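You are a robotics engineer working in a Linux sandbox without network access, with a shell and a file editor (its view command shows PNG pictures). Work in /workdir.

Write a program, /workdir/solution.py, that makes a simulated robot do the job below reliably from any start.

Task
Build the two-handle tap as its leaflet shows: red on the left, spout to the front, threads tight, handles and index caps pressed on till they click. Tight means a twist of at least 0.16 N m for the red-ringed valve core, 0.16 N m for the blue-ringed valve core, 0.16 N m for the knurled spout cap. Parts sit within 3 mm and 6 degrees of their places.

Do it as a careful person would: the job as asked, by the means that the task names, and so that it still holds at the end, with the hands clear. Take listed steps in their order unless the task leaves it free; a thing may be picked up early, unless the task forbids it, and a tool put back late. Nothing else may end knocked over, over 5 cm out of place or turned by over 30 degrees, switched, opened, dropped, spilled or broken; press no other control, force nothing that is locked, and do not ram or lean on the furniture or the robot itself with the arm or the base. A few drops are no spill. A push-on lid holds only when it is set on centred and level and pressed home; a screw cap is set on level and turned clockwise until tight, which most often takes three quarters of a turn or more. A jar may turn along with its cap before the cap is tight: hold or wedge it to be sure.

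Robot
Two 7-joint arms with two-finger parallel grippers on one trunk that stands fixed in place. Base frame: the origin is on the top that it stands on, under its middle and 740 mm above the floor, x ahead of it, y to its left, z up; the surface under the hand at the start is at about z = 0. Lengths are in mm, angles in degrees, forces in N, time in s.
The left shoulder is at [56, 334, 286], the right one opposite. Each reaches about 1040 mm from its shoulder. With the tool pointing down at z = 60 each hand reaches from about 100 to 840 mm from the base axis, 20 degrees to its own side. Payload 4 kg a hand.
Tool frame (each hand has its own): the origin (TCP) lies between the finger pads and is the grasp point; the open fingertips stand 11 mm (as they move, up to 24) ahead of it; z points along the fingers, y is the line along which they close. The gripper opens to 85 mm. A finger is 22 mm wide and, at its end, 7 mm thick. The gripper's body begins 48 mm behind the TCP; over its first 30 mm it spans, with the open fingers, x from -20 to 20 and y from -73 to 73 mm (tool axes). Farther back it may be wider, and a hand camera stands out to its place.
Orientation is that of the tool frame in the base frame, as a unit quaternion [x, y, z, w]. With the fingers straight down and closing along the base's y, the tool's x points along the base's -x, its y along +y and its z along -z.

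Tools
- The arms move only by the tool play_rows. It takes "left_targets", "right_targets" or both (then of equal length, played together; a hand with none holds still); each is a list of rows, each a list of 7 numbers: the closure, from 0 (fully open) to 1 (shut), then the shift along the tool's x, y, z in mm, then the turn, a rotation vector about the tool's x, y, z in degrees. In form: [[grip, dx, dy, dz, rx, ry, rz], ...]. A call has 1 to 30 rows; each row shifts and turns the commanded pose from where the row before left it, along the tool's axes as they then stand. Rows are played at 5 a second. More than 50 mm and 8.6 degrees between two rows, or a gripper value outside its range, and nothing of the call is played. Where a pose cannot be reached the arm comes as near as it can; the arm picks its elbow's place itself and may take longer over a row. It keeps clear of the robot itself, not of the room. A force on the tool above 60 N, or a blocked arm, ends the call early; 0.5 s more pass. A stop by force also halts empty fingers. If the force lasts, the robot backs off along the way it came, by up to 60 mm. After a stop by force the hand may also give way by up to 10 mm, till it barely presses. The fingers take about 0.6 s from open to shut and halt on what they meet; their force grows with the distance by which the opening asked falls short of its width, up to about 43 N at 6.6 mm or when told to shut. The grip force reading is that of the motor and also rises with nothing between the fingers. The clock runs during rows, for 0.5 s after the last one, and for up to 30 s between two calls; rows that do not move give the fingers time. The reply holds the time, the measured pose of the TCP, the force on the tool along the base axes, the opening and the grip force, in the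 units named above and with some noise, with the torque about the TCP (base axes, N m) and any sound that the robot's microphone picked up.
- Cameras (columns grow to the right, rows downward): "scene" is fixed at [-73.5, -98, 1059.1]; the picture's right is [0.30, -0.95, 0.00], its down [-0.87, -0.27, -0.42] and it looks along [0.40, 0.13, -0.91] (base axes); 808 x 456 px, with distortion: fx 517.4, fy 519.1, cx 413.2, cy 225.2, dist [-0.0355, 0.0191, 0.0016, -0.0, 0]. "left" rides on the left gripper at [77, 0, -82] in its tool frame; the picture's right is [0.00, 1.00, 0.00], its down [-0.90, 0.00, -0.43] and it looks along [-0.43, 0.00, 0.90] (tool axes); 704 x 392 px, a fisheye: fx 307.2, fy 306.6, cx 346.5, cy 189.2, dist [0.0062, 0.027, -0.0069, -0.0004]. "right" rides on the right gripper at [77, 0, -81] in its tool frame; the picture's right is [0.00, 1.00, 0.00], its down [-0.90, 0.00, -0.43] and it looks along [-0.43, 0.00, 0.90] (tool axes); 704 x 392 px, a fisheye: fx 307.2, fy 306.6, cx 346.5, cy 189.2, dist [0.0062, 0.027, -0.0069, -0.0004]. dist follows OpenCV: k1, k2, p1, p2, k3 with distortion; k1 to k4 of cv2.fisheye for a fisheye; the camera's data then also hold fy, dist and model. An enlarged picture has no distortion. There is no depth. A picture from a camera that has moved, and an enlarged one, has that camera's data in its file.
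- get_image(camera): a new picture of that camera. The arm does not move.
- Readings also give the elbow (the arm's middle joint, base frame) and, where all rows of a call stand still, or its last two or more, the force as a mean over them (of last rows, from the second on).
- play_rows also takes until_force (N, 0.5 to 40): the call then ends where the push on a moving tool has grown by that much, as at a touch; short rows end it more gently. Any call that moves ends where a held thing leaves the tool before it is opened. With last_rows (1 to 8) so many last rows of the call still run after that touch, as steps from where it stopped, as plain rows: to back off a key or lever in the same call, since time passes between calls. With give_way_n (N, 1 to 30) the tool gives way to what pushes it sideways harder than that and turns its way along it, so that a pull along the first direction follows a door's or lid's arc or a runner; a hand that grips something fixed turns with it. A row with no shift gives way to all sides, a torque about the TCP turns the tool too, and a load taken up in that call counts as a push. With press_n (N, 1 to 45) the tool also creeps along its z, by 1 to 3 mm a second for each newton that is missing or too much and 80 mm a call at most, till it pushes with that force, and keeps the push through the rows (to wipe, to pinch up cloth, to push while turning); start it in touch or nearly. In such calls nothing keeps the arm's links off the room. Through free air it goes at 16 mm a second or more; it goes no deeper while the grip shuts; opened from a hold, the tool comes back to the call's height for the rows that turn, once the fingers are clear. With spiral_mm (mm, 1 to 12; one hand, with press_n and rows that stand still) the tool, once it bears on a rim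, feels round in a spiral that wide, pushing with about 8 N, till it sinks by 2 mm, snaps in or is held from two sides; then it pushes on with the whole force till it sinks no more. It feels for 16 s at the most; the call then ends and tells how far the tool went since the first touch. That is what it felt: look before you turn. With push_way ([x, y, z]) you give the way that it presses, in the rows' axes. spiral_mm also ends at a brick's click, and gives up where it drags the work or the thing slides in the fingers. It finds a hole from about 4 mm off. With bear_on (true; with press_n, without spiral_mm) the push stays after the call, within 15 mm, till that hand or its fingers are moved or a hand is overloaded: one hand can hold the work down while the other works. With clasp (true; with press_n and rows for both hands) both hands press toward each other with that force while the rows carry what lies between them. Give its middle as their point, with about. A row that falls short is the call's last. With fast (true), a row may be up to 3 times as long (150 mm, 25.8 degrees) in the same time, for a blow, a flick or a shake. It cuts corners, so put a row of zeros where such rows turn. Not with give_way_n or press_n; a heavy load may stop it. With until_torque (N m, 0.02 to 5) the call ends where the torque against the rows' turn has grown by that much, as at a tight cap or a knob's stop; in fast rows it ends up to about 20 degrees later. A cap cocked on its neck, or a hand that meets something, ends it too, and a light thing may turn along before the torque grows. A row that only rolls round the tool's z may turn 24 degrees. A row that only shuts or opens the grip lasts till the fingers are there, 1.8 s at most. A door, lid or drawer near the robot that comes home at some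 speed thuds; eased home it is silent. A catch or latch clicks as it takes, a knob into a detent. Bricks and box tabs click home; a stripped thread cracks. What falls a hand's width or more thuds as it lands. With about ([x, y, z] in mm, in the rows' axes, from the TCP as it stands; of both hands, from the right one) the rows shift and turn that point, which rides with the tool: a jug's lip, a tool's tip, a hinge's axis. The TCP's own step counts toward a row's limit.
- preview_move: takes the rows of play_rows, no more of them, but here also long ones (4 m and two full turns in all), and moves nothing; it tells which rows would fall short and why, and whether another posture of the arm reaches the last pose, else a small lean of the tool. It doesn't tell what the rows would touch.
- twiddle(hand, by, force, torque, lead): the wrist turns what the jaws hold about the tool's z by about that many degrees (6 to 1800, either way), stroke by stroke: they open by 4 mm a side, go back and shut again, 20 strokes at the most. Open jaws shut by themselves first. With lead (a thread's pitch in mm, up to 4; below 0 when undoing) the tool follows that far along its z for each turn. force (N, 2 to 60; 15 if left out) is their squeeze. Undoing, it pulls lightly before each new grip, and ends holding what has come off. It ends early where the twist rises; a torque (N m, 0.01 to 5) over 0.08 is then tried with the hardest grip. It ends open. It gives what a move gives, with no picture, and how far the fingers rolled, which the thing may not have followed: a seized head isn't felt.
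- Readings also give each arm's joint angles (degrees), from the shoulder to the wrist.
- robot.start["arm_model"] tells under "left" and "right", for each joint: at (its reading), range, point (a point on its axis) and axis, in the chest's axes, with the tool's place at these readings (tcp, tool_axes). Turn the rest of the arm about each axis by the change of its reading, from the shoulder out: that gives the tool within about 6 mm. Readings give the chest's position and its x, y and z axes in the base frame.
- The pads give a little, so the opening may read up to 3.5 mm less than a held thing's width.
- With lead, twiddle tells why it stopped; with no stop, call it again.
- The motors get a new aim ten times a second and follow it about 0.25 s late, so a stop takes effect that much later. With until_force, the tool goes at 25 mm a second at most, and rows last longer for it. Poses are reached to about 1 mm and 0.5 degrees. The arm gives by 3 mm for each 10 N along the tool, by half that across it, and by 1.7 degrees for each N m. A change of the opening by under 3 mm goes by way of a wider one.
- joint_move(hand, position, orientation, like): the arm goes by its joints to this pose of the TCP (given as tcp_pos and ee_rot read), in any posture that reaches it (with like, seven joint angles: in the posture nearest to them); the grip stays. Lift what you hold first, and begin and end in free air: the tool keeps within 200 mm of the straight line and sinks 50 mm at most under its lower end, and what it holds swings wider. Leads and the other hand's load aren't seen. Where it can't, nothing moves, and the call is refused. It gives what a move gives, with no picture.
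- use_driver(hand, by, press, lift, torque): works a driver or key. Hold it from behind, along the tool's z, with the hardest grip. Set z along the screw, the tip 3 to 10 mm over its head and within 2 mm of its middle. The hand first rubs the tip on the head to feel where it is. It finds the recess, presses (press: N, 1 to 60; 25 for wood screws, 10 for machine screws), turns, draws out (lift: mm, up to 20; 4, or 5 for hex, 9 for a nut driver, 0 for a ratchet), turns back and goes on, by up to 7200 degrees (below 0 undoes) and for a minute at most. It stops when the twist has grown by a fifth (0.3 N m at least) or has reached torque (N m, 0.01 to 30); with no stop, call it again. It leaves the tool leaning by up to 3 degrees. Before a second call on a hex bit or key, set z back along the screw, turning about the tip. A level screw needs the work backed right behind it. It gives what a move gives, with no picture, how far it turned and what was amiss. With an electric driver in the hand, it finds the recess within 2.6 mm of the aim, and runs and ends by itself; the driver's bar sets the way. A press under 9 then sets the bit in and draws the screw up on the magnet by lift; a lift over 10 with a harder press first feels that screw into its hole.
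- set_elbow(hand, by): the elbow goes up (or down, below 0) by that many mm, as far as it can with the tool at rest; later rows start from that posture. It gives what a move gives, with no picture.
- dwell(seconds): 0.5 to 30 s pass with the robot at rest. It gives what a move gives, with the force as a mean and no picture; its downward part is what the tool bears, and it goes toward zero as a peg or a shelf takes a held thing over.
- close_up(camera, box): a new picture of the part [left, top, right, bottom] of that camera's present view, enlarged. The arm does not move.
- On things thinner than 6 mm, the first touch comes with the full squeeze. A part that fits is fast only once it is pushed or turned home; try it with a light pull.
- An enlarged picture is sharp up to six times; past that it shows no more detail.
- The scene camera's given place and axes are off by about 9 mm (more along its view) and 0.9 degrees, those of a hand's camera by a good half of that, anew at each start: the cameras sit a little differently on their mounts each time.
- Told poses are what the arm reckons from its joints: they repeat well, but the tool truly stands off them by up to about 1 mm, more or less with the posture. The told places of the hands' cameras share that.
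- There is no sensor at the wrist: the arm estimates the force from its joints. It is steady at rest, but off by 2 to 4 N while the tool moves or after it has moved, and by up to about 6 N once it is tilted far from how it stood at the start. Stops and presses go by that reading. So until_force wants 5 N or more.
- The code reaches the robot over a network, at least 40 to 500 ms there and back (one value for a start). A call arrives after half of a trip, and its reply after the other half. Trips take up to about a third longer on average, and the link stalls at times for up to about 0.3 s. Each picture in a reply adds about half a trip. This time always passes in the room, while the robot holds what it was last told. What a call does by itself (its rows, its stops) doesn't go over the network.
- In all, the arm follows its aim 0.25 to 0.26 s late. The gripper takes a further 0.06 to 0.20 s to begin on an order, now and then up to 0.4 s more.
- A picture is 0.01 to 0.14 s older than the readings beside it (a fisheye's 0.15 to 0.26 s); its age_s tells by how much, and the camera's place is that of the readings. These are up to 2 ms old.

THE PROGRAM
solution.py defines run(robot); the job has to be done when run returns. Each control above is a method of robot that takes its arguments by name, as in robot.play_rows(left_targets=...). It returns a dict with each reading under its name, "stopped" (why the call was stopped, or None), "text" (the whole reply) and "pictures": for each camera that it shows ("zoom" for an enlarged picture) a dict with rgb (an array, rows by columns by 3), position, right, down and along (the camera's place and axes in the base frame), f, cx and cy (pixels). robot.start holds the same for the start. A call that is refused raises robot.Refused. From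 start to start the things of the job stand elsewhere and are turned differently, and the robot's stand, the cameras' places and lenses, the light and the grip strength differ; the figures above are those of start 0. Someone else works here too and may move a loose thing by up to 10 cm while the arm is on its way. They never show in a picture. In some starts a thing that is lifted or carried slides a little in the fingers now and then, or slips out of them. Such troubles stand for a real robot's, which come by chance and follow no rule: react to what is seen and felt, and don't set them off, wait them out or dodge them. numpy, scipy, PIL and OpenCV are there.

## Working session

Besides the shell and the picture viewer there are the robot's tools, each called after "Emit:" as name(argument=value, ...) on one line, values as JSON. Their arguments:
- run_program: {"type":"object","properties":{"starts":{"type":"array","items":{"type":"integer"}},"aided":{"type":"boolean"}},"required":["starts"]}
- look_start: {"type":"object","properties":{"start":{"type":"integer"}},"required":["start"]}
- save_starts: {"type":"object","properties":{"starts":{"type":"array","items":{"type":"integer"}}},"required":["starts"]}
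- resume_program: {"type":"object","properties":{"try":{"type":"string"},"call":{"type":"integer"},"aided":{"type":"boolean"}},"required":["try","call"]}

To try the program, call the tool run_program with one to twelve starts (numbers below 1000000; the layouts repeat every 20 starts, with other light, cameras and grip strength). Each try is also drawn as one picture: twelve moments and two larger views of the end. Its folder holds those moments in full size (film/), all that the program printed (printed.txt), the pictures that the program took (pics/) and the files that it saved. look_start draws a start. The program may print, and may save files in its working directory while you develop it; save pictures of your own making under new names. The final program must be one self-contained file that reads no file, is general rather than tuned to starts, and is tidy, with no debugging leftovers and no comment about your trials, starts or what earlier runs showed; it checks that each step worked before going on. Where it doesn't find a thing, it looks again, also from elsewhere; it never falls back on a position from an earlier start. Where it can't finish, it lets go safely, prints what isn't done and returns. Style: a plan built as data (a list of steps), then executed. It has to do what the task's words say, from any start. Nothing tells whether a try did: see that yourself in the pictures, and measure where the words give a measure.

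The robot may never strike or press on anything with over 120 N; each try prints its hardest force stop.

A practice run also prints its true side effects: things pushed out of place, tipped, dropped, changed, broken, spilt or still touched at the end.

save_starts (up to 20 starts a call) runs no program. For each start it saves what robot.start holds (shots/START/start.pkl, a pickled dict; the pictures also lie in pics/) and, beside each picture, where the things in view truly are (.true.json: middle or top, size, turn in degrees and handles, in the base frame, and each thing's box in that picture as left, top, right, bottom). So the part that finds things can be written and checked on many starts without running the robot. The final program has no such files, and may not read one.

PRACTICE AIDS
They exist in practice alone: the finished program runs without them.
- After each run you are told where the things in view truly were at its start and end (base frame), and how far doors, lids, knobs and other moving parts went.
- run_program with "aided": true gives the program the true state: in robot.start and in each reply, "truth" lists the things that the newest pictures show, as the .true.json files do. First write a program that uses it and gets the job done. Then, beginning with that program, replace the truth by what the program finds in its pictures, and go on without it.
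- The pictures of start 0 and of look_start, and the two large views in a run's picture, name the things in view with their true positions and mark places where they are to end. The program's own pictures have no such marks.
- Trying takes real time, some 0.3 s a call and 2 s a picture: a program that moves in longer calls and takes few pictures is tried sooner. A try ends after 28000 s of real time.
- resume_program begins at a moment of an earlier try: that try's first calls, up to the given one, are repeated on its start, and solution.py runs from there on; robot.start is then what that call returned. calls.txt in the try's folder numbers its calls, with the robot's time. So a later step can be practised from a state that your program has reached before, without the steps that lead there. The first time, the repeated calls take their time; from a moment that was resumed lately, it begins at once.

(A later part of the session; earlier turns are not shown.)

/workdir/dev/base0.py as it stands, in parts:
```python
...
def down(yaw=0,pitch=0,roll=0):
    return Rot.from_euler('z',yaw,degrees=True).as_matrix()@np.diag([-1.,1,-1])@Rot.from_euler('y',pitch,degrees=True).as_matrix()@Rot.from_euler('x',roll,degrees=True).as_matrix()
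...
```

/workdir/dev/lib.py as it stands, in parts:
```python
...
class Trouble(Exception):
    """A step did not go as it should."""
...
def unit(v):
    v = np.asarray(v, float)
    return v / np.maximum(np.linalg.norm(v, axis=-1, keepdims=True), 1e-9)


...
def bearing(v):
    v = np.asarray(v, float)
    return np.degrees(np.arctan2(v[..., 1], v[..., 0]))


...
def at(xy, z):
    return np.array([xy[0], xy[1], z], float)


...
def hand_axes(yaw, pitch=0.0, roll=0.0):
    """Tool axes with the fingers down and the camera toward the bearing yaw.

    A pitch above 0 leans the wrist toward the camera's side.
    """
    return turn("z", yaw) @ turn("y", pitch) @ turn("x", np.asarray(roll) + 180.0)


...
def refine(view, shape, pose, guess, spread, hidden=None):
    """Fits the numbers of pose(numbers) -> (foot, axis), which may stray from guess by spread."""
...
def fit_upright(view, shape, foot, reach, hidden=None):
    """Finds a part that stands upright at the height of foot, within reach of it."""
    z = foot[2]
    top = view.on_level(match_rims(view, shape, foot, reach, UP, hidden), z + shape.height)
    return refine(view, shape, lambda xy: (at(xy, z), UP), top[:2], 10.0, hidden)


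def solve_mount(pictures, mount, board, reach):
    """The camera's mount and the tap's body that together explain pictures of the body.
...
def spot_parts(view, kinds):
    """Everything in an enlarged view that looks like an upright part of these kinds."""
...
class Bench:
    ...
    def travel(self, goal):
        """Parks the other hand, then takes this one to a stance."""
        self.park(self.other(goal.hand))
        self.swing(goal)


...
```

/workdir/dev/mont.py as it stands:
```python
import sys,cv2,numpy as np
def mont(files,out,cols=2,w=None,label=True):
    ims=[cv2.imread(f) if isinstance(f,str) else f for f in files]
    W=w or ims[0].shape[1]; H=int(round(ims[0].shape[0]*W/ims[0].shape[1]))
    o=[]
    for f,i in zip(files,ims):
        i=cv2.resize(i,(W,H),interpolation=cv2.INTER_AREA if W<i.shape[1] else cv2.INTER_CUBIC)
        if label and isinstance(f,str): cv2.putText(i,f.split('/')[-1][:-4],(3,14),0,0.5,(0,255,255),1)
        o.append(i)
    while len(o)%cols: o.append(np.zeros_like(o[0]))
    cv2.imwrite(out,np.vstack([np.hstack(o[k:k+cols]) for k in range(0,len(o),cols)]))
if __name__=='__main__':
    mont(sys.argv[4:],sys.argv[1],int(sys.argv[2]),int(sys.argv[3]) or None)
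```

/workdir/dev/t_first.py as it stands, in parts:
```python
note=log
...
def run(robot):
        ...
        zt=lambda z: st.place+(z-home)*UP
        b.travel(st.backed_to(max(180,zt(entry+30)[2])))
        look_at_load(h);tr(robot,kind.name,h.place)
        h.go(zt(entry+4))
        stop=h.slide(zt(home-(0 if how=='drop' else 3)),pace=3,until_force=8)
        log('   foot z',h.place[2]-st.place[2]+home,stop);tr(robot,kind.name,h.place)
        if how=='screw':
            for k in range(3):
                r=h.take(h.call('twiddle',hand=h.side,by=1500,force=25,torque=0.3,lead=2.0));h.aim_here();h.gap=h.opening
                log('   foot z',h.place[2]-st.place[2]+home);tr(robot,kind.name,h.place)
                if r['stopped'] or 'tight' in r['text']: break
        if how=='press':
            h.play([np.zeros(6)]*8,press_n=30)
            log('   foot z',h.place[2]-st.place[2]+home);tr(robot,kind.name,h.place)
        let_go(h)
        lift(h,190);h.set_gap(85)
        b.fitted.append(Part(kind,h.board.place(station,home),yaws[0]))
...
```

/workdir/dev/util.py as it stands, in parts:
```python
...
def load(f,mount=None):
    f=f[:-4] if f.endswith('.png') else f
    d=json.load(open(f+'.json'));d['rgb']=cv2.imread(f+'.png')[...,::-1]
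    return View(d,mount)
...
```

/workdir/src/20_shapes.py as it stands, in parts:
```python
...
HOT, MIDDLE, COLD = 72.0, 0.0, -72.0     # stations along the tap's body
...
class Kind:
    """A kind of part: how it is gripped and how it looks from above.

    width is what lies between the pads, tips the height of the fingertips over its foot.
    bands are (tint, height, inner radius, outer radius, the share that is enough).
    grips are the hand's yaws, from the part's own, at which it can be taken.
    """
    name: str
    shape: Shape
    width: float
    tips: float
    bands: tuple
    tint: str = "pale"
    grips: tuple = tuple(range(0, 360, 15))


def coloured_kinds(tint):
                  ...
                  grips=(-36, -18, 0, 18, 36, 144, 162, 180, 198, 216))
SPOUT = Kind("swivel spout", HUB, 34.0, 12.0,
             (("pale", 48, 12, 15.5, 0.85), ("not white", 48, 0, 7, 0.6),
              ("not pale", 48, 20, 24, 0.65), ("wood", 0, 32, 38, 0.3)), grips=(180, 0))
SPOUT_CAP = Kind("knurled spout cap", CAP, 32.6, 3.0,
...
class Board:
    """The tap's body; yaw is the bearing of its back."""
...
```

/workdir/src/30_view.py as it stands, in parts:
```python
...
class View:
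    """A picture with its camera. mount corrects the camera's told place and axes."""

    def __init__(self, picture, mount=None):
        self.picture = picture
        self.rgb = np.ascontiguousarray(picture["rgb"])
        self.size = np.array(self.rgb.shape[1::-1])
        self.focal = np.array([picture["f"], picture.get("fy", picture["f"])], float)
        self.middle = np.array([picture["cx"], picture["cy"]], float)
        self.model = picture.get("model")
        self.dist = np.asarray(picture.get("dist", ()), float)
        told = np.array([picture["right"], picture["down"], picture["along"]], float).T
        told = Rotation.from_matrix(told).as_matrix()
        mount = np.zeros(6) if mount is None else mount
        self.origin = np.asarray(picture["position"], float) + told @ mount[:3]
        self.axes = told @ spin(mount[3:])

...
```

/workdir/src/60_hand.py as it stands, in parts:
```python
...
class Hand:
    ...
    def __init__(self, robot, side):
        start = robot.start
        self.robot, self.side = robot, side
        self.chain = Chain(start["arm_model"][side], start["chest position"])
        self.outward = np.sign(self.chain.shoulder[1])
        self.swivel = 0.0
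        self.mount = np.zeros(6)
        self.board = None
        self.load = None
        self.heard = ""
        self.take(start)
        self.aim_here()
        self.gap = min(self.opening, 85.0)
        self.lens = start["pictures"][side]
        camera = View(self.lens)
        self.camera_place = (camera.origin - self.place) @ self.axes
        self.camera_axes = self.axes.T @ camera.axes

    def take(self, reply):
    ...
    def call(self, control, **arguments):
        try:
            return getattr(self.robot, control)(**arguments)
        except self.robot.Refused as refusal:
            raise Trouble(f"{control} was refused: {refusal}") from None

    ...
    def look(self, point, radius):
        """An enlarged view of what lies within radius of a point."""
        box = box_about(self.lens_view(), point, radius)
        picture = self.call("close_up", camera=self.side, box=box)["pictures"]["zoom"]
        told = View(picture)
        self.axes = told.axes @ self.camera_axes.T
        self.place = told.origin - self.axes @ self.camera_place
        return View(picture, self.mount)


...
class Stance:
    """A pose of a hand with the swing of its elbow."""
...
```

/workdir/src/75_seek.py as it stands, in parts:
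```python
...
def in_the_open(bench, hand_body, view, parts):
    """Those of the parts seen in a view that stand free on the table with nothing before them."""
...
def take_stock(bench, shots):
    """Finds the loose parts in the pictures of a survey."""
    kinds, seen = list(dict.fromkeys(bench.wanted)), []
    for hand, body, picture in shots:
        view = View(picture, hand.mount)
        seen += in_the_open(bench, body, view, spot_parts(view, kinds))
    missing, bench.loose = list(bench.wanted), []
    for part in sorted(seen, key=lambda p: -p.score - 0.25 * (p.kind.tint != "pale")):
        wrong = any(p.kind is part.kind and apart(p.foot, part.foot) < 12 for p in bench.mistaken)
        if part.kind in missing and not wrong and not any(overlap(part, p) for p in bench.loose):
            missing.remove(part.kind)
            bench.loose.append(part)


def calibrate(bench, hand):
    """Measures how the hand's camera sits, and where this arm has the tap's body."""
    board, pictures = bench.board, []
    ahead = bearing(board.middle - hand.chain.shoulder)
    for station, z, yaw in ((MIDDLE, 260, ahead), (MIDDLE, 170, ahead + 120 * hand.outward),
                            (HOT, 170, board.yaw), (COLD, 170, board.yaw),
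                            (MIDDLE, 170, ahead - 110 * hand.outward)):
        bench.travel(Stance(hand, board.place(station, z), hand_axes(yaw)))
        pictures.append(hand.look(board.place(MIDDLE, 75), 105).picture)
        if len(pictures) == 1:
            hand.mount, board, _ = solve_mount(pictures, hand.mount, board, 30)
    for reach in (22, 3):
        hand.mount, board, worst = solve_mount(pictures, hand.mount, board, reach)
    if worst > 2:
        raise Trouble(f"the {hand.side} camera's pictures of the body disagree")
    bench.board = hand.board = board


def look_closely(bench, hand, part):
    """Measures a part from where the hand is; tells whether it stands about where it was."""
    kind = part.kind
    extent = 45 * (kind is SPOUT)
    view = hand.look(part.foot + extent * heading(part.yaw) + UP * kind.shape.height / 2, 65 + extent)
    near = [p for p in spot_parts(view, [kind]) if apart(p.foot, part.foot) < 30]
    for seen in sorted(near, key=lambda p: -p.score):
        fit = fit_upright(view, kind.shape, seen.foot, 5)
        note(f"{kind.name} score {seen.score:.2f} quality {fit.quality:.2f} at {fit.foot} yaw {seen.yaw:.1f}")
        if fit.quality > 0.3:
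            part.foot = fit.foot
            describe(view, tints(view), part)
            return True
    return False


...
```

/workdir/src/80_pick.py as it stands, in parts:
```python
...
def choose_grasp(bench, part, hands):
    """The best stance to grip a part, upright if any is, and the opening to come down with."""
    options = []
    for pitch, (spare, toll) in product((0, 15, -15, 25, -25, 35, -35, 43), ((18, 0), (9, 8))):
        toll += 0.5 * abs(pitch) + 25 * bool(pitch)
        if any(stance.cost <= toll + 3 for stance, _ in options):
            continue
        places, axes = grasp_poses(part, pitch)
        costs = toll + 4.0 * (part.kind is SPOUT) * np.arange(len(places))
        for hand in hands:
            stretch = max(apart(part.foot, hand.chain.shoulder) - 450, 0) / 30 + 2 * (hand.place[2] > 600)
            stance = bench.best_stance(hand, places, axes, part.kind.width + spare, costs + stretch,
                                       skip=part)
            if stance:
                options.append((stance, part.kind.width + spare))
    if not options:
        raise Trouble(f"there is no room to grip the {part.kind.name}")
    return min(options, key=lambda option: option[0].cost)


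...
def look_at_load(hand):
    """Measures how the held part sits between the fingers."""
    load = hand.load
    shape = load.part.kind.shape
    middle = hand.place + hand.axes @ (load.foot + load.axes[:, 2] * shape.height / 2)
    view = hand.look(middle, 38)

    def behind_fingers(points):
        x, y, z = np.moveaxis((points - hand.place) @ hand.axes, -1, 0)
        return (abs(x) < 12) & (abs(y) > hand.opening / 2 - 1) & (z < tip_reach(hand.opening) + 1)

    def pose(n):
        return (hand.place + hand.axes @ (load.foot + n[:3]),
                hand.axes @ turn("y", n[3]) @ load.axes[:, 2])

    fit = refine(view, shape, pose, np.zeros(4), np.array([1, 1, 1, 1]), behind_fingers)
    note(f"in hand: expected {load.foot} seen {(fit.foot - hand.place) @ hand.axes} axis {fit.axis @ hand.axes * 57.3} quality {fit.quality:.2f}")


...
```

```bash
cd /workdir
python - <<'EOF'
s=open('src/60_hand.py').read()
s=s.replace('''        self.mount = np.zeros(6)
''','''        self.mount, self.drift = np.zeros(6), np.zeros(3)
''')
s=s.replace('''        told = View(picture)
        self.axes = told.axes @ self.camera_axes.T
        self.place = told.origin - self.axes @ self.camera_place
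        return View(picture, self.mount)
''','''        told = View(picture, drift=self.drift)
        self.axes = told.axes @ self.camera_axes.T
        self.place = told.origin - self.axes @ self.camera_place
        return View(picture, self.mount, self.drift)
''')
open('src/60_hand.py','w').write(s)
s=open('src/30_view.py').read()
s=s.replace('''"""A picture with its camera. mount corrects the camera's told place and axes."""''','''"""A picture with its camera.

    mount corrects the camera's told place and axes in its own frame, drift in the base frame.
    """''')
s=s.replace("def __init__(self, picture, mount=None):","def __init__(self, picture, mount=None, drift=0.0):")
s=s.replace("float) + told @ mount[:3]","float) + told @ mount[:3] - drift")
open('src/30_view.py','w').write(s)
s=open('src/75_seek.py').read()
a=s.index("def calibrate");b=s.index("def look_closely")
s=s[:a]+'''def calibrate(bench, hand):
    """Measures how the camera sits on the hand, and where this arm has the tap's body."""
    board, pictures, frames, offsets = bench.board, [], [], []
    ahead = bearing(board.middle - hand.chain.shoulder)
    for station, z, yaw in ((MIDDLE, 260, ahead), (MIDDLE, 170, ahead + 120 * hand.outward),
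                            (HOT, 170, board.yaw), (COLD, 170, board.yaw),
                            (MIDDLE, 170, ahead - 110 * hand.outward)):
        bench.travel(Stance(hand, board.place(station, z), hand_axes(yaw)))
        hand.take(hand.call("dwell", seconds=0.5))
        place = hand.place
        pictures.append(hand.look(board.place(MIDDLE, 75), 105).picture)
        frames.extend(np.hstack([hand.axes, np.eye(3, 2)]))
        offsets.extend(pictures[-1]["position"] - place)
        if len(pictures) == 1:
            hand.mount, board, _ = solve_mount(pictures, hand.mount, board, 30)
    for reach in (22, 3):
        hand.mount, board, worst = solve_mount(pictures, hand.mount, board, reach)
    if worst > 2:
        raise Trouble(f"the {hand.side} camera's pictures of the body disagree")
    numbers = np.linalg.lstsq(np.array(frames), np.array(offsets), rcond=None)[0]
    hand.camera_place, hand.drift = numbers[:3], at(numbers[3:], 0)
    bench.board = hand.board = Board(board.middle - hand.drift, board.yaw)


'''+s[b:]
s=s.replace('''        view = View(picture, hand.mount)
        seen += in_the_open(bench, body, view, spot_parts(view, kinds))
    missing, bench.loose = list(bench.wanted), []
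    for part in sorted(seen, key=lambda p: -p.score - 0.25 * (p.kind.tint != "pale")):''','''        view = View(picture, hand.mount, hand.drift)
        for part in in_the_open(bench, body, view, spot_parts(view, kinds)):
            steepness = unit(view.origin - part.foot)[2]
            seen.append((part.score + 0.25 * (part.kind.tint != "pale") + 0.3 * steepness, part, view))
    missing, bench.loose = list(bench.wanted), []
    for _, part, view in sorted(seen, key=lambda sight: -sight[0]):''')
s=s.replace('''            missing.remove(part.kind)
''','''            missing.remove(part.kind)
            part.foot = fit_upright(view, part.kind.shape, part.foot, 6).foot
''')
open('src/75_seek.py','w').write(s)
s=open('src/20_shapes.py').read()
s=s.replace('HUB, 34.0, 12.0,','HUB, 34.0, 35.5,').replace("grips=(180, 0))","grips=(90, 270), spares=(9,))")
s=s.replace('''    grips: tuple = tuple(range(0, 360, 15))
''','''    grips: tuple = tuple(range(0, 360, 15))
    spares: tuple = (18, 9)
''').replace("at which it can be taken.\n","at which it can be taken, and spares\n    how much wider than it the fingers may come down.\n")
open('src/20_shapes.py','w').write(s)
s=open('src/80_pick.py').read()
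s=s.replace('''    for pitch, (spare, toll) in product((0, 15, -15, 25, -25, 35, -35, 43), ((18, 0), (9, 8))):
        toll += 0.5 * abs(pitch) + 25 * bool(pitch)
''','''    for pitch, spare in product((0, 15, -15, 25, -25, 35, -35, 43), part.kind.spares):
        toll = 18 - spare + 0.5 * abs(pitch) + 25 * bool(pitch)
''').replace('''        costs = toll + 4.0 * (part.kind is SPOUT) * np.arange(len(places))
''','').replace("costs + stretch","toll + stretch")
s=s.replace('''    fit = refine(view, shape, pose, np.zeros(4), np.array([1, 1, 1, 1]), behind_fingers)
''','''    first = fit_upright(view, shape, pose(np.zeros(4))[0], 12, behind_fingers)
    note(f"in hand upright: {(first.foot - hand.place) @ hand.axes - load.foot} quality {first.quality:.2f}")
    fit = refine(view, shape, pose, [*(first.foot - hand.place) @ hand.axes - load.foot, 0], 3, behind_fingers)
''')
open('src/80_pick.py','w').write(s)
EOF
sed -i 's/lead=2.0/lead=1.5/; s/70,60,/70,58,/g; s/105,43,/105,44,/g' dev/t_first.py; dev/build.sh dev/log.py dev/t_first.py
```

```text
(no output)
```

Emit:
run_program(starts=[0], aided=true)

```text
start 0: the program ran to its end; ended at 852 s after 271 calls; force stops 0; side effects: none; picture: runs/013_start0/film.png
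truly, at the start (base frame, mm): valve seat middle [195.0, 223.0, 7.0], turned 28.0 degrees; chrome shroud middle [295.0, 173.0, 22.0], turned -102.0 degrees; valve seat middle [397.0, -365.0, 7.0], turned 7.0 degrees; chrome shroud middle [340.0, -359.0, 22.0], turned -21.0 degrees; slide ring middle [445.0, 195.0, 10.0], turned -85.0 degrees; swivel spout middle [441.0, -204.0, 40.0], turned 2.0 degrees; red-ringed valve core middle [284.0, 275.0, 23.0], turned -145.0 degrees; red-ringed cross handle middle [477.0, 278.0, 12.0], turned -92.0 degrees; red index cap middle [179.0, 286.0, 8.0], turned -51.0 degrees; blue-ringed valve core middle [268.0, -101.0, 23.0], turned -110.0 degrees; blue-ringed cross handle middle [367.0, -263.0, 12.0], turned -96.0 degrees; blue index cap middle [246.0, -360.0, 8.0], turned -115.0 degrees; knurled spout cap middle [349.0, 245.0, 10.0], turned -82.0 degrees; two-handle tap leaflet middle [598.0, 2.0, 133.0], turned -89.0 degrees; ring rest middle [445.0, 195.0, 4.0], turned -85.0 degrees
truly, at the end (base frame, mm): valve seat middle [355.0, 72.0, 51.0], turned -16.0 degrees; chrome shroud middle [355.0, 72.0, 66.0], turned -102.0 degrees; valve seat middle [355.0, -72.0, 51.0], turned 49.0 degrees; chrome shroud middle [355.0, -72.0, 66.0], turned 28.0 degrees; slide ring middle [355.0, 0.0, 55.0], turned -120.0 degrees; swivel spout middle [295.0, 0.0, 95.0], turned -90.0 degrees; red-ringed valve core middle [355.0, 72.0, 81.0], turned -161.0 degrees; red-ringed cross handle middle [355.0, 72.0, 102.0], turned -90.0 degrees; red index cap middle [355.0, 72.0, 117.0], turned -36.0 degrees; blue-ringed valve core middle [355.0, -72.0, 81.0], turned -109.0 degrees; blue-ringed cross handle middle [355.0, -72.0, 102.0],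 turned -90.0 degrees; blue index cap middle [355.0, -72.0, 117.0], turned -25.0 degrees; knurled spout cap middle [355.0, 0.0, 115.0], turned -82.0 degrees
```

```bash
cd /workdir; L=runs/013_start0/log.txt; grep  "Board" $L | cut -c1-200; sed '/===== swivel/,$d' $L | grep "in hand\|score\|foot z" | cut -c1-100; sed -n '/===== swivel/,$p' $L | grep -v " jm \| cu \|grasp\|rows . [0-9]*x\[[^]]*\] >" | cut -c1-190;  F=($(ls runs/013_start0/pics/*zoom.png)); python dev/mont.py dev/a.png 6 300 ${F[@]: -18}
```

```text
0.750677227973938 Board(middle=array([363.,  -3.,   0.]), yaw=0.0) Room(low=array([ -58., -450.]), high=array([750., 532.]), leaflet=array([512.,  -4.,   0.]), leaflet_yaw=0)
[-3.9 -1.4 -7.4  0.1 -0.5 -0.4] Board(middle=array([355.4,   0.1,   0. ]), yaw=np.float64(-0.11339851318911902))
[-1.   0.9  2.1 -0.3 -0.2 -0.6] Board(middle=array([355.4,   0. ,   0. ]), yaw=np.float64(-0.07585112636835036))
valve seat score 1.00 quality 0.94 at [195.3 223.2   0. ] yaw 0.0
in hand upright: [0.1 0.3 0. ] quality 0.90
in hand: expected [ 0.4 -0.  30.6] seen [ 0.3  0.4 30.7] axis [  0.1  -0.1 -57.3] quality 0.90
   foot z 64.79990454952265 None
valve seat score 1.00 quality 0.96 at [ 397.2 -365.7    0. ] yaw 0.0
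in hand upright: [-0.2  0.3 -0. ] quality 0.95
in hand: expected [ 0.3  0.  30. ] seen [-0.1  0.4 30.3] axis [  0.3  -0.1 -57.3] quality 0.95
   foot z 65.20011586355464 None
red-ringed valve core score 0.92 quality 0.77 at [285.  274.2   0. ] yaw 0.0
in hand upright: [-0.1  0.1  0. ] quality 0.56
in hand: expected [ 0.1  0.  35.3] seen [-0.9  0.3 35.3] axis [  1.4  -0.  -57.3] quality 0.76
   foot z 63.69999999999999 stopped in row 7 (right hand): the force on the tool changed by as much 
   foot z 60.499999999999986
   foot z 60.39999999999999
blue-ringed valve core score 0.90 quality 0.73 at [ 267.5 -101.5    0. ] yaw 0.0
in hand upright: [0.3 0.3 0. ] quality 0.59
in hand: expected [-0.1  0.  35.2] seen [-1.4  0.3 35.9] axis [  1.3   0.1 -57.3] quality 0.81
   foot z 62.999951934608504 stopped in row 7 (right hand): the force on the tool changed by as much
   foot z 59.399951934608495
   foot z 58.999951934608504
chrome shroud score 0.64 quality 0.74 at [294.9 172.8   0. ] yaw 0.0
in hand upright: [0.3 0.4 0. ] quality 0.76
in hand: expected [-0.  0. 38.] seen [-0.9  0.5 38.5] axis [  1.2  -0.1 -57.3] quality 0.79
   foot z 44.200184278359146 stopped in row 23 (left hand): the force on the tool changed by as much
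chrome shroud score 0.96 quality 0.81 at [ 339.8 -358.5    0. ] yaw 0.0
in hand upright: [-0.4  0.4 -0. ] quality 0.76
in hand: expected [-0.1 -0.  38.3] seen [-1.3  0.4 38.6] axis [  0.9   0.1 -57.3] quality 0.80
   foot z 43.90036728087554 stopped in row 23 (right hand): the force on the tool changed by as much
slide ring score 1.00 quality 0.82 at [444.8 195.6   7. ] yaw 4.5
in hand upright: [0.7 0.3 0. ] quality 0.86
in hand: expected [-0.1 -0.  21.2] seen [ 0.6  0.3 21.2] axis [  0.5   0.1 -57.3] quality 0.86
   foot z 54.60093754667757 None
===== swivel spout 23.981741196
swivel spout score 0.98 quality 0.68 at [ 440.3 -144.9    0. ] yaw 272.0
  #169 rows l 12x[0.5,0,0,5.0] until_force=9 > t546 p[440.5,-144.7,57.8] F[0.5,-0.4,0.5] T0.41 o42.8
in hand upright: [ 0.   0.6 -0. ] quality 0.66
in hand: expected [ 0.   0.  58.6] seen [ 0.5  0.5 57.9] axis [  0.3  -0.2 -57.3] quality 0.78
   TRUTH swivel spout [296.0, 1.0, 184.0] yaw -90.0 tilt 0 [144.0, 224.0] {}
  #175 rows l 22x[1.0,0,0,2.9] until_force=8 > t562 p[355.5,-0.6,115.3] F[-1.2,-2.1,2.4] T0.02 o32.5
   foot z 56.70140519858778 None
   TRUTH swivel spout [296.0, 0.0, 96.0] yaw -90.0 tilt 0 [57.0, 136.0] {}
   TRUTH swivel spout [295.0, 0.0, 95.0] yaw -90.0 tilt 1 [54.0, 137.0] {}
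===== knurled spout cap 24.635442557
knurled spout cap score 0.96 quality 0.49 at [348.8 244.5   0. ] yaw 0.0
  #185 rows l 7x[0.4,0,0,4.6] until_force=9 > t579 p[348.7,244.7,26.0] F[-0.7,-0.1,-1.3] T0.05 o50.4
in hand upright: [0.8 0.1 0. ] quality 0.42
in hand: expected [ 0.2  0.  26.2] seen [ 4.8  0.1 22.8] axis [ -2.1   0.1 -57.3] quality 0.57
   TRUTH knurled spout cap [355.0, 0.0, 163.0] yaw -82.0 tilt 0 [153.0, 173.0] {}
  #191 rows l 6x[1.0,0,0,2.7] until_force=8 > t589 p[355.2,0.2,136.9] F[-0.1,-0.4,-0.5] T0.05 o32.8 stopped in row 6: TOUCH
   foot z 110.69995534054229 stopped in row 6 (left hand): the force on the tool changed by as much as was asked; the commanded pose now lies on the row's line, as far along as the tool got
   TRUTH knurled spout cap [355.0, 0.0, 121.0] yaw -82.0 tilt 0 [111.0, 131.0] {}
  #192 twiddle l by=1500 force=25 torque=0.3 lead=1.5 > t654 p[354.7,-0.2,132.9] F[0,0.2,-1.7] T0.0 o48.7 fingers rolled: 920.0 strokes: 6
   foot z 106.69995534054229
   TRUTH knurled spout cap [355.0, 0.0, 117.0] yaw 76.0 tilt 0 [107.0, 127.0] {}
  #193 twiddle l by=1500 force=25 torque=0.3 lead=1.5 > t710 p[355.4,0.2,131.9] F[-0.1,-0.1,-3.2] T-0.04 o49.6 fingers rolled: 502.0 strokes: 5 stopped: the twist at the wrist rose to the to
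   foot z 105.69995534054229
   TRUTH knurled spout cap [355.0, 0.0, 115.0] yaw -82.0 tilt 0 [105.0, 125.0] {}
   TRUTH knurled spout cap [355.0, 0.0, 115.0] yaw -82.0 tilt 0 [105.0, 125.0] {}
===== red-ringed cross handle 25.193464087
red-ringed cross handle score 0.96 quality 0.53 at [477.  278.2   0. ] yaw -2.5
  #203 rows l 8x[0.4,0,0,4.5] until_force=9 > t726 p[476.9,278.0,28.9] F[-0.4,0.1,-2.8] T0.13 o50.1
in hand upright: [ 0.5  0.3 -0. ] quality 0.55
in hand: expected [-0.2  0.  29.3] seen [ 3.   0.2 26.5] axis [ -0.3  -0.  -57.3] quality 0.62
   TRUTH red-ringed cross handle [356.0, 72.0, 162.0] yaw -90.0 tilt 0 [150.0, 174.0] {}
  #209 rows l 8x[1.0,0,0,2.6] until_force=8 > t737 p[355.3,72.1,119.4] F[-2.6,0.3,1.9] T0.06 o31.1 heard: snap
   foot z 90.10002015224138 None
   TRUTH red-ringed cross handle [355.0, 72.0, 102.0] yaw -90.0 tilt 0 [90.0, 114.0] {}
  #210 rows l 8x[1.0,0,0,0] press_n=30 > t740 p[355.2,71.9,116.1] F[-8.7,4.9,26.7] T0.14 o31.1
   foot z 86.80002015224137
   TRUTH red-ringed cross handle [355.0, 72.0, 102.0] yaw -90.0 tilt 0 [90.0, 114.0] {}
   TRUTH red-ringed cross handle [355.0, 72.0, 102.0] yaw -90.0 tilt 0 [90.0, 114.0] {}
===== blue-ringed cross handle 25.662145821
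blue-ringed cross handle score 0.96 quality 0.48 at [ 368.9 -261.3    0. ] yaw -5.9
  #222 rows r 8x[0.4,0,0,4.5] until_force=9 > t763 p[368.6,-261.7,28.9] F[-1.5,2.1,1.0] T0.11 o50.4
in hand upright: [-1.   0.4 -0. ] quality 0.55
in hand: expected [ 0.4 -0.  29.3] seen [ 2.1  0.2 26.6] axis [ -0.3   0.  -57.3] quality 0.69
   TRUTH blue-ringed cross handle [355.0, -72.0, 163.0] yaw -90.0 tilt 3 [149.0, 177.0] {}
  #228 rows r 7x[1.0,0,0,3.0] until_force=8 > t773 p[355.6,-71.8,118.9] F[0.5,2.8,3.4] T-0.18 o31.1 heard: snap
   foot z 89.60000000000001 None
   TRUTH blue-ringed cross handle [355.0, -72.0, 102.0] yaw -90.0 tilt 2 [89.0, 116.0] {}
  #229 rows r 8x[1.0,0,0,0] press_n=30 > t776 p[354.9,-72.1,117.8] F[-4.1,-2.5,28.2] T-0.11 o31.1
   foot z 88.5
   TRUTH blue-ringed cross handle [355.0, -72.0, 102.0] yaw -90.0 tilt 0 [90.0, 114.0] {}
   TRUTH blue-ringed cross handle [355.0, -72.0, 102.0] yaw -90.0 tilt 0 [90.0, 114.0] {}
===== red index cap 26.100090667
red index cap score 0.99 quality 0.65 at [180.  285.6   0. ] yaw 0.0
  #240 rows r 7x[0.6,0,0,4.3] until_force=9 > t795 p[179.3,285.4,31.6] F[-0.7,1.8,0.5] T0.04 o38.4
in hand upright: [ 0.2  0.3 -0.1] quality 0.50
in hand: expected [ 8.6 -0.  30.6] seen [ 6.5  0.4 33.5] axis [-13.6   0.2 -55.7] quality 0.69
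   TRUTH red index cap [362.0, 79.0, 157.0] yaw -36.0 tilt 0 [148.0, 165.0] {}
  #246 rows r 5x[1.0,0.7,0,2.5] until_force=8 > t806 p[355.0,71.9,141.3] F[0,1.6,2.9] T0.13 o19.6 stopped in row 5: TOUCH
   foot z 109.50012942692976 stopped in row 5 (right hand): the force on the tool changed by as much as was asked; the commanded pose now lies on the row's line, as far along as the tool got
   TRUTH red index cap [355.0, 72.0, 118.0] yaw -36.0 tilt 0 [109.0, 126.0] {}
  #247 rows r 8x[1.0,0,0,0] press_n=30 > t808 p[354.9,71.9,140.0] F[-0.4,1.2,30.7] T0.03 o19.6 heard: snap
   foot z 108.20012942692975
   TRUTH red index cap [355.0, 72.0, 117.0] yaw -36.0 tilt 0 [108.0, 125.0] {}
   TRUTH red index cap [355.0, 72.0, 117.0] yaw -36.0 tilt 0 [108.0, 125.0] {}
===== blue index cap 26.935363084
blue index cap score 1.00 quality 0.86 at [ 246.5 -359.7    0. ] yaw 0.0
  #258 rows r 7x[0.6,0,0,4.3] until_force=9 > t828 p[245.9,-359.1,32.0] F[-0.3,2.7,1.5] T-0.01 o38.1
in hand upright: [ 0.   0.2 -0. ] quality 0.52
in hand: expected [ 8.8 -0.  30.9] seen [ 6.4  0.4 33.9] axis [-13.8   0.1 -55.6] quality 0.69
   TRUTH blue index cap [362.0, -65.0, 156.0] yaw -25.0 tilt 1 [148.0, 165.0] {}
  #264 rows r 5x[1.0,0.7,0,2.5] until_force=8 > t839 p[354.9,-72.1,141.3] F[-0.7,2.3,1.5] T0.05 o19.9 stopped in row 5: TOUCH
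   foot z 109.20003201280932 stopped in row 5 (right hand): the force on the tool changed by as much as was asked; the commanded pose now lies on the row's line, as far along as the tool got
   TRUTH blue index cap [355.0, -72.0, 118.0] yaw -25.0 tilt 1 [109.0, 126.0] {}
  #265 rows r 8x[1.0,0,0,0] press_n=30 > t842 p[354.9,-72.0,139.9] F[-0.4,2.6,30.3] T-0.08 o19.9 heard: snap
   foot z 107.80003201280931
   TRUTH blue index cap [355.0, -72.0, 117.0] yaw -25.0 tilt 0 [108.0, 125.0] {}
   TRUTH blue index cap [355.0, -72.0, 117.0] yaw -25.0 tilt 0 [108.0, 125.0] {}
```

View /workdir/dev/a.png

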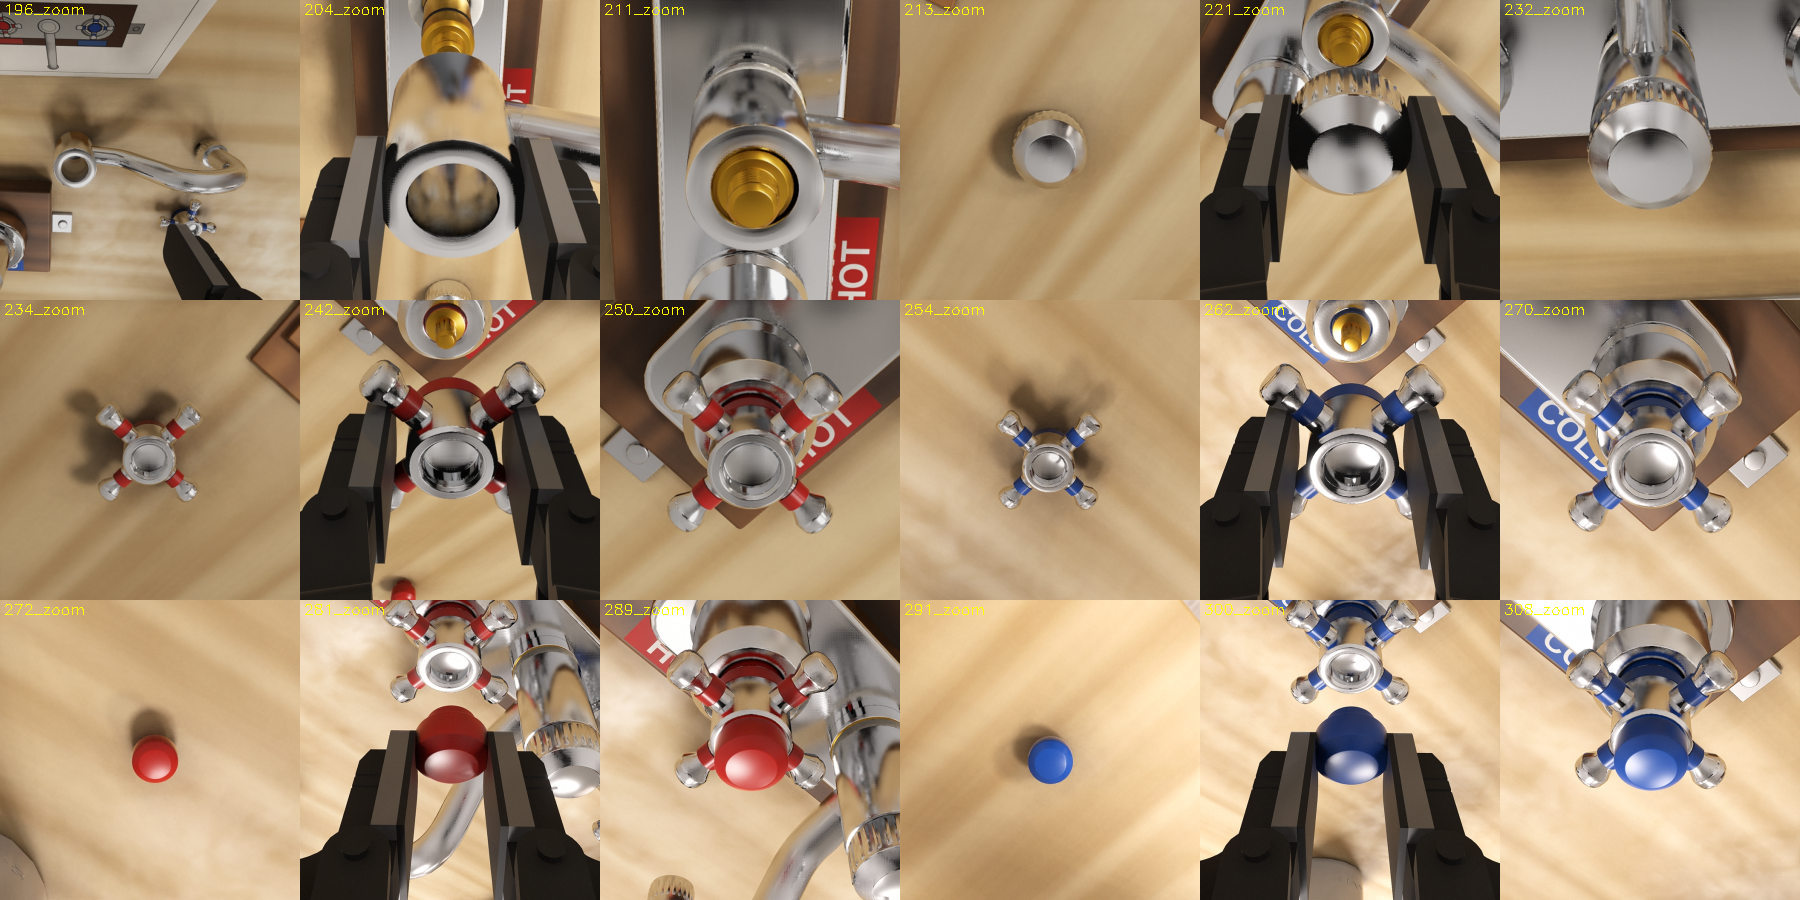

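```bash
cd /workdir && ls -la . src dev runs | head -120 && wc -l src/*.py
```

```text
Truth finals: seat 44-58, core 58-104 (thread starts at foot 62.7, pitch 1.5, ~1050deg; twiddle 65s/call; text 'stopped: the twist at the wrist rose to the torque asked for'; torque 0.3 no crack), shroud 44-88. Calibration needs TCP xy baseline (else yaw unobservable). Arm hunts +-1mm between calls -> take tool place from picture's camera position.
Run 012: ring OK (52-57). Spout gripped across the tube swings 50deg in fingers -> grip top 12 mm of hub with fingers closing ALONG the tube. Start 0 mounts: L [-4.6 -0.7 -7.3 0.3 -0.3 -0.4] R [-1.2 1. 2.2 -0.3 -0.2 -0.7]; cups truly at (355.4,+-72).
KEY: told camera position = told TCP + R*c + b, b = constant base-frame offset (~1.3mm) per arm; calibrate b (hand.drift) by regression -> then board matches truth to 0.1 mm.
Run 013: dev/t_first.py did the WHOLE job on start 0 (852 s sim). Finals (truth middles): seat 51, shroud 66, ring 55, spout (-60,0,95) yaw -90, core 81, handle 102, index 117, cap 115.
.:
total 96
drwxr-xr-x  8 agent agent  4096 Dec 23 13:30 .
drwxr-xr-x 22 root  root   4096 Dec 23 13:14 ..
drwxr-xr-x  2 agent agent  4096 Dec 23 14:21 dev
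drwxr-xr-x  2 agent agent  4096 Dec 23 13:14 pics
drwxr-xr-x 23 agent agent  4096 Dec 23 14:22 runs
drwxr-xr-x 42 agent agent  4096 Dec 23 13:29 shots
-rw-r--r--  1 agent agent 61196 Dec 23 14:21 solution.py
drwxr-xr-x  2 agent agent  4096 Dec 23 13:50 src
drwxr-xr-x  3 agent agent  4096 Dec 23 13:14 start0

dev:
total 17724
drwxr-xr-x 2 agent agent    4096 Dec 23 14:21 .
drwxr-xr-x 8 agent agent    4096 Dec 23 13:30 ..
-rw-r--r-- 1 agent agent     176 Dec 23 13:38 M0.npy
-rw-r--r-- 1 agent agent     581 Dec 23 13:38 P0.pkl
-rw-r--r-- 1 agent agent 2221830 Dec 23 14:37 a.png
-rw-r--r-- 1 agent agent 5134449 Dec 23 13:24 b.png
-rw-r--r-- 1 agent agent    2274 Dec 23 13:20 base0.py
-rwxr-xr-x 1 agent agent     178 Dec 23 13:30 build.sh
-rw-r--r-- 1 agent agent     528 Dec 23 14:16 cal0.pkl
-rw-r--r-- 1 agent agent    1484 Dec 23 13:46 ev_parts.py
-rw-r--r-- 1 agent agent    1794 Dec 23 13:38 geo1.py
-rw-r--r-- 1 agent agent    1818 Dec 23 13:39 geo2.py
-rw-r--r-- 1 agent agent   56726 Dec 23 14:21 lib.py
-rw-r--r-- 1 agent agent    1753 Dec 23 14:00 log.py
-rw-r--r-- 1 agent agent     718 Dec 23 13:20 mont.py
-rw-r--r-- 1 agent agent    2470 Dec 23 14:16 prof.py
-rw-r--r-- 1 agent agent 2132417 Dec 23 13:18 scenes0.png
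-rw-r--r-- 1 agent agent 2169318 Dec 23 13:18 scenes12.png
-rw-r--r-- 1 agent agent 2265264 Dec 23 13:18 scenes16.png
-rw-r--r-- 1 agent agent 2065174 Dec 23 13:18 scenes4.png
-rw-r--r-- 1 agent agent 2019280 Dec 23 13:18 scenes8.png
-rw-r--r-- 1 agent agent    2717 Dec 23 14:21 t_first.py
-rw-r--r-- 1 agent agent    2263 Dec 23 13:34 t_geo.py
-rw-r--r-- 1 agent agent     489 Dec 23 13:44 t_survey.py
-rw-r--r-- 1 agent agent     927 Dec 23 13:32 util.py

runs:
total 92
drwxr-xr-x 23 agent agent 4096 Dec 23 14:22 .
drwxr-xr-x  8 agent agent 4096 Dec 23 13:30 ..
drwxr-xr-x  4 agent agent 4096 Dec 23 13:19 002_start0
drwxr-xr-x  4 agent agent 4096 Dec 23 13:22 003_start0
drwxr-xr-x  4 agent agent 4096 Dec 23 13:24 004_start0
drwxr-xr-x  4 agent agent 4096 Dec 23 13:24 004_start20
drwxr-xr-x  4 agent agent 4096 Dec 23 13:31 006_start1
drwxr-xr-x  4 agent agent 4096 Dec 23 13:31 006_start12
drwxr-xr-x  4 agent agent 4096 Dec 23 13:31 006_start19
drwxr-xr-x  4 agent agent 4096 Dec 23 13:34 007_start0
drwxr-xr-x  4 agent agent 4096 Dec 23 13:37 008_start0
drwxr-xr-x  4 agent agent 4096 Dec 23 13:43 009_start0
drwxr-xr-x  4 agent agent 4096 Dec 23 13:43 009_start19
drwxr-xr-x  4 agent agent 4096 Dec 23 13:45 010_start11
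drwxr-xr-x  4 agent agent 4096 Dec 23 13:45 010_start12
drwxr-xr-x  4 agent agent 4096 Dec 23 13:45 010_start13
drwxr-xr-x  4 agent agent 4096 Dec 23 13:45 010_start14
drwxr-xr-x  4 agent agent 4096 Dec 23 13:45 010_start19
drwxr-xr-x  4 agent agent 4096 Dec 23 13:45 010_start2
drwxr-xr-x  4 agent agent 4096 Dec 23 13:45 010_start4
drwxr-xr-x  4 agent agent 4096 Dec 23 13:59 011_start0
drwxr-xr-x  4 agent agent 4096 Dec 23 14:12 012_start0
drwxr-xr-x  4 agent agent 4096 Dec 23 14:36 013_start0

src:
total 92
drwxr-xr-x 2 agent agent 4096 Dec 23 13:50 .
drwxr-xr-x 8 agent agent 4096 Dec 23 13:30 ..
-rw-r--r-- 1 agent agent 1991 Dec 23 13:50 10_head.py
-rw-r--r-- 1 agent agent 5020 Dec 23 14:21 20_shapes.py
-rw-r--r-- 1 agent agent 3292 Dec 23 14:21 30_view.py
-rw-r--r-- 1 agent agent 5750 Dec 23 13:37 35_edges.py
-rw-r--r-- 1 agent agent 1271 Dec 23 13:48 36_calib.py
-rw-r--r-- 1 agent agent 9244 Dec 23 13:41 40_find.py
-rw-r--r-- 1 agent agent 3124 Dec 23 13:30 50_kin.py
-rw-r--r-- 1 agent agent 4795 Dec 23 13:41 55_clear.py
-rw-r--r-- 1 agent agent 6544 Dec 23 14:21 60_hand.py
-rw-r--r-- 1 agent agent 5210 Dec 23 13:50 70_bench.py
-rw-r--r-- 1 agent agent 6257 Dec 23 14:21 75_seek.py
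-rw-r--r-- 1 agent agent 4228 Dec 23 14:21 80_pick.py
   78 src/10_head.py
  116 src/20_shapes.py
   69 src/30_view.py
  116 src/35_edges.py
   27 src/36_calib.py
  185 src/40_find.py
   60 src/50_kin.py
   99 src/55_clear.py
  151 src/60_hand.py
  101 src/70_bench.py
  121 src/75_seek.py
   96 src/80_pick.py
 1219 total
```

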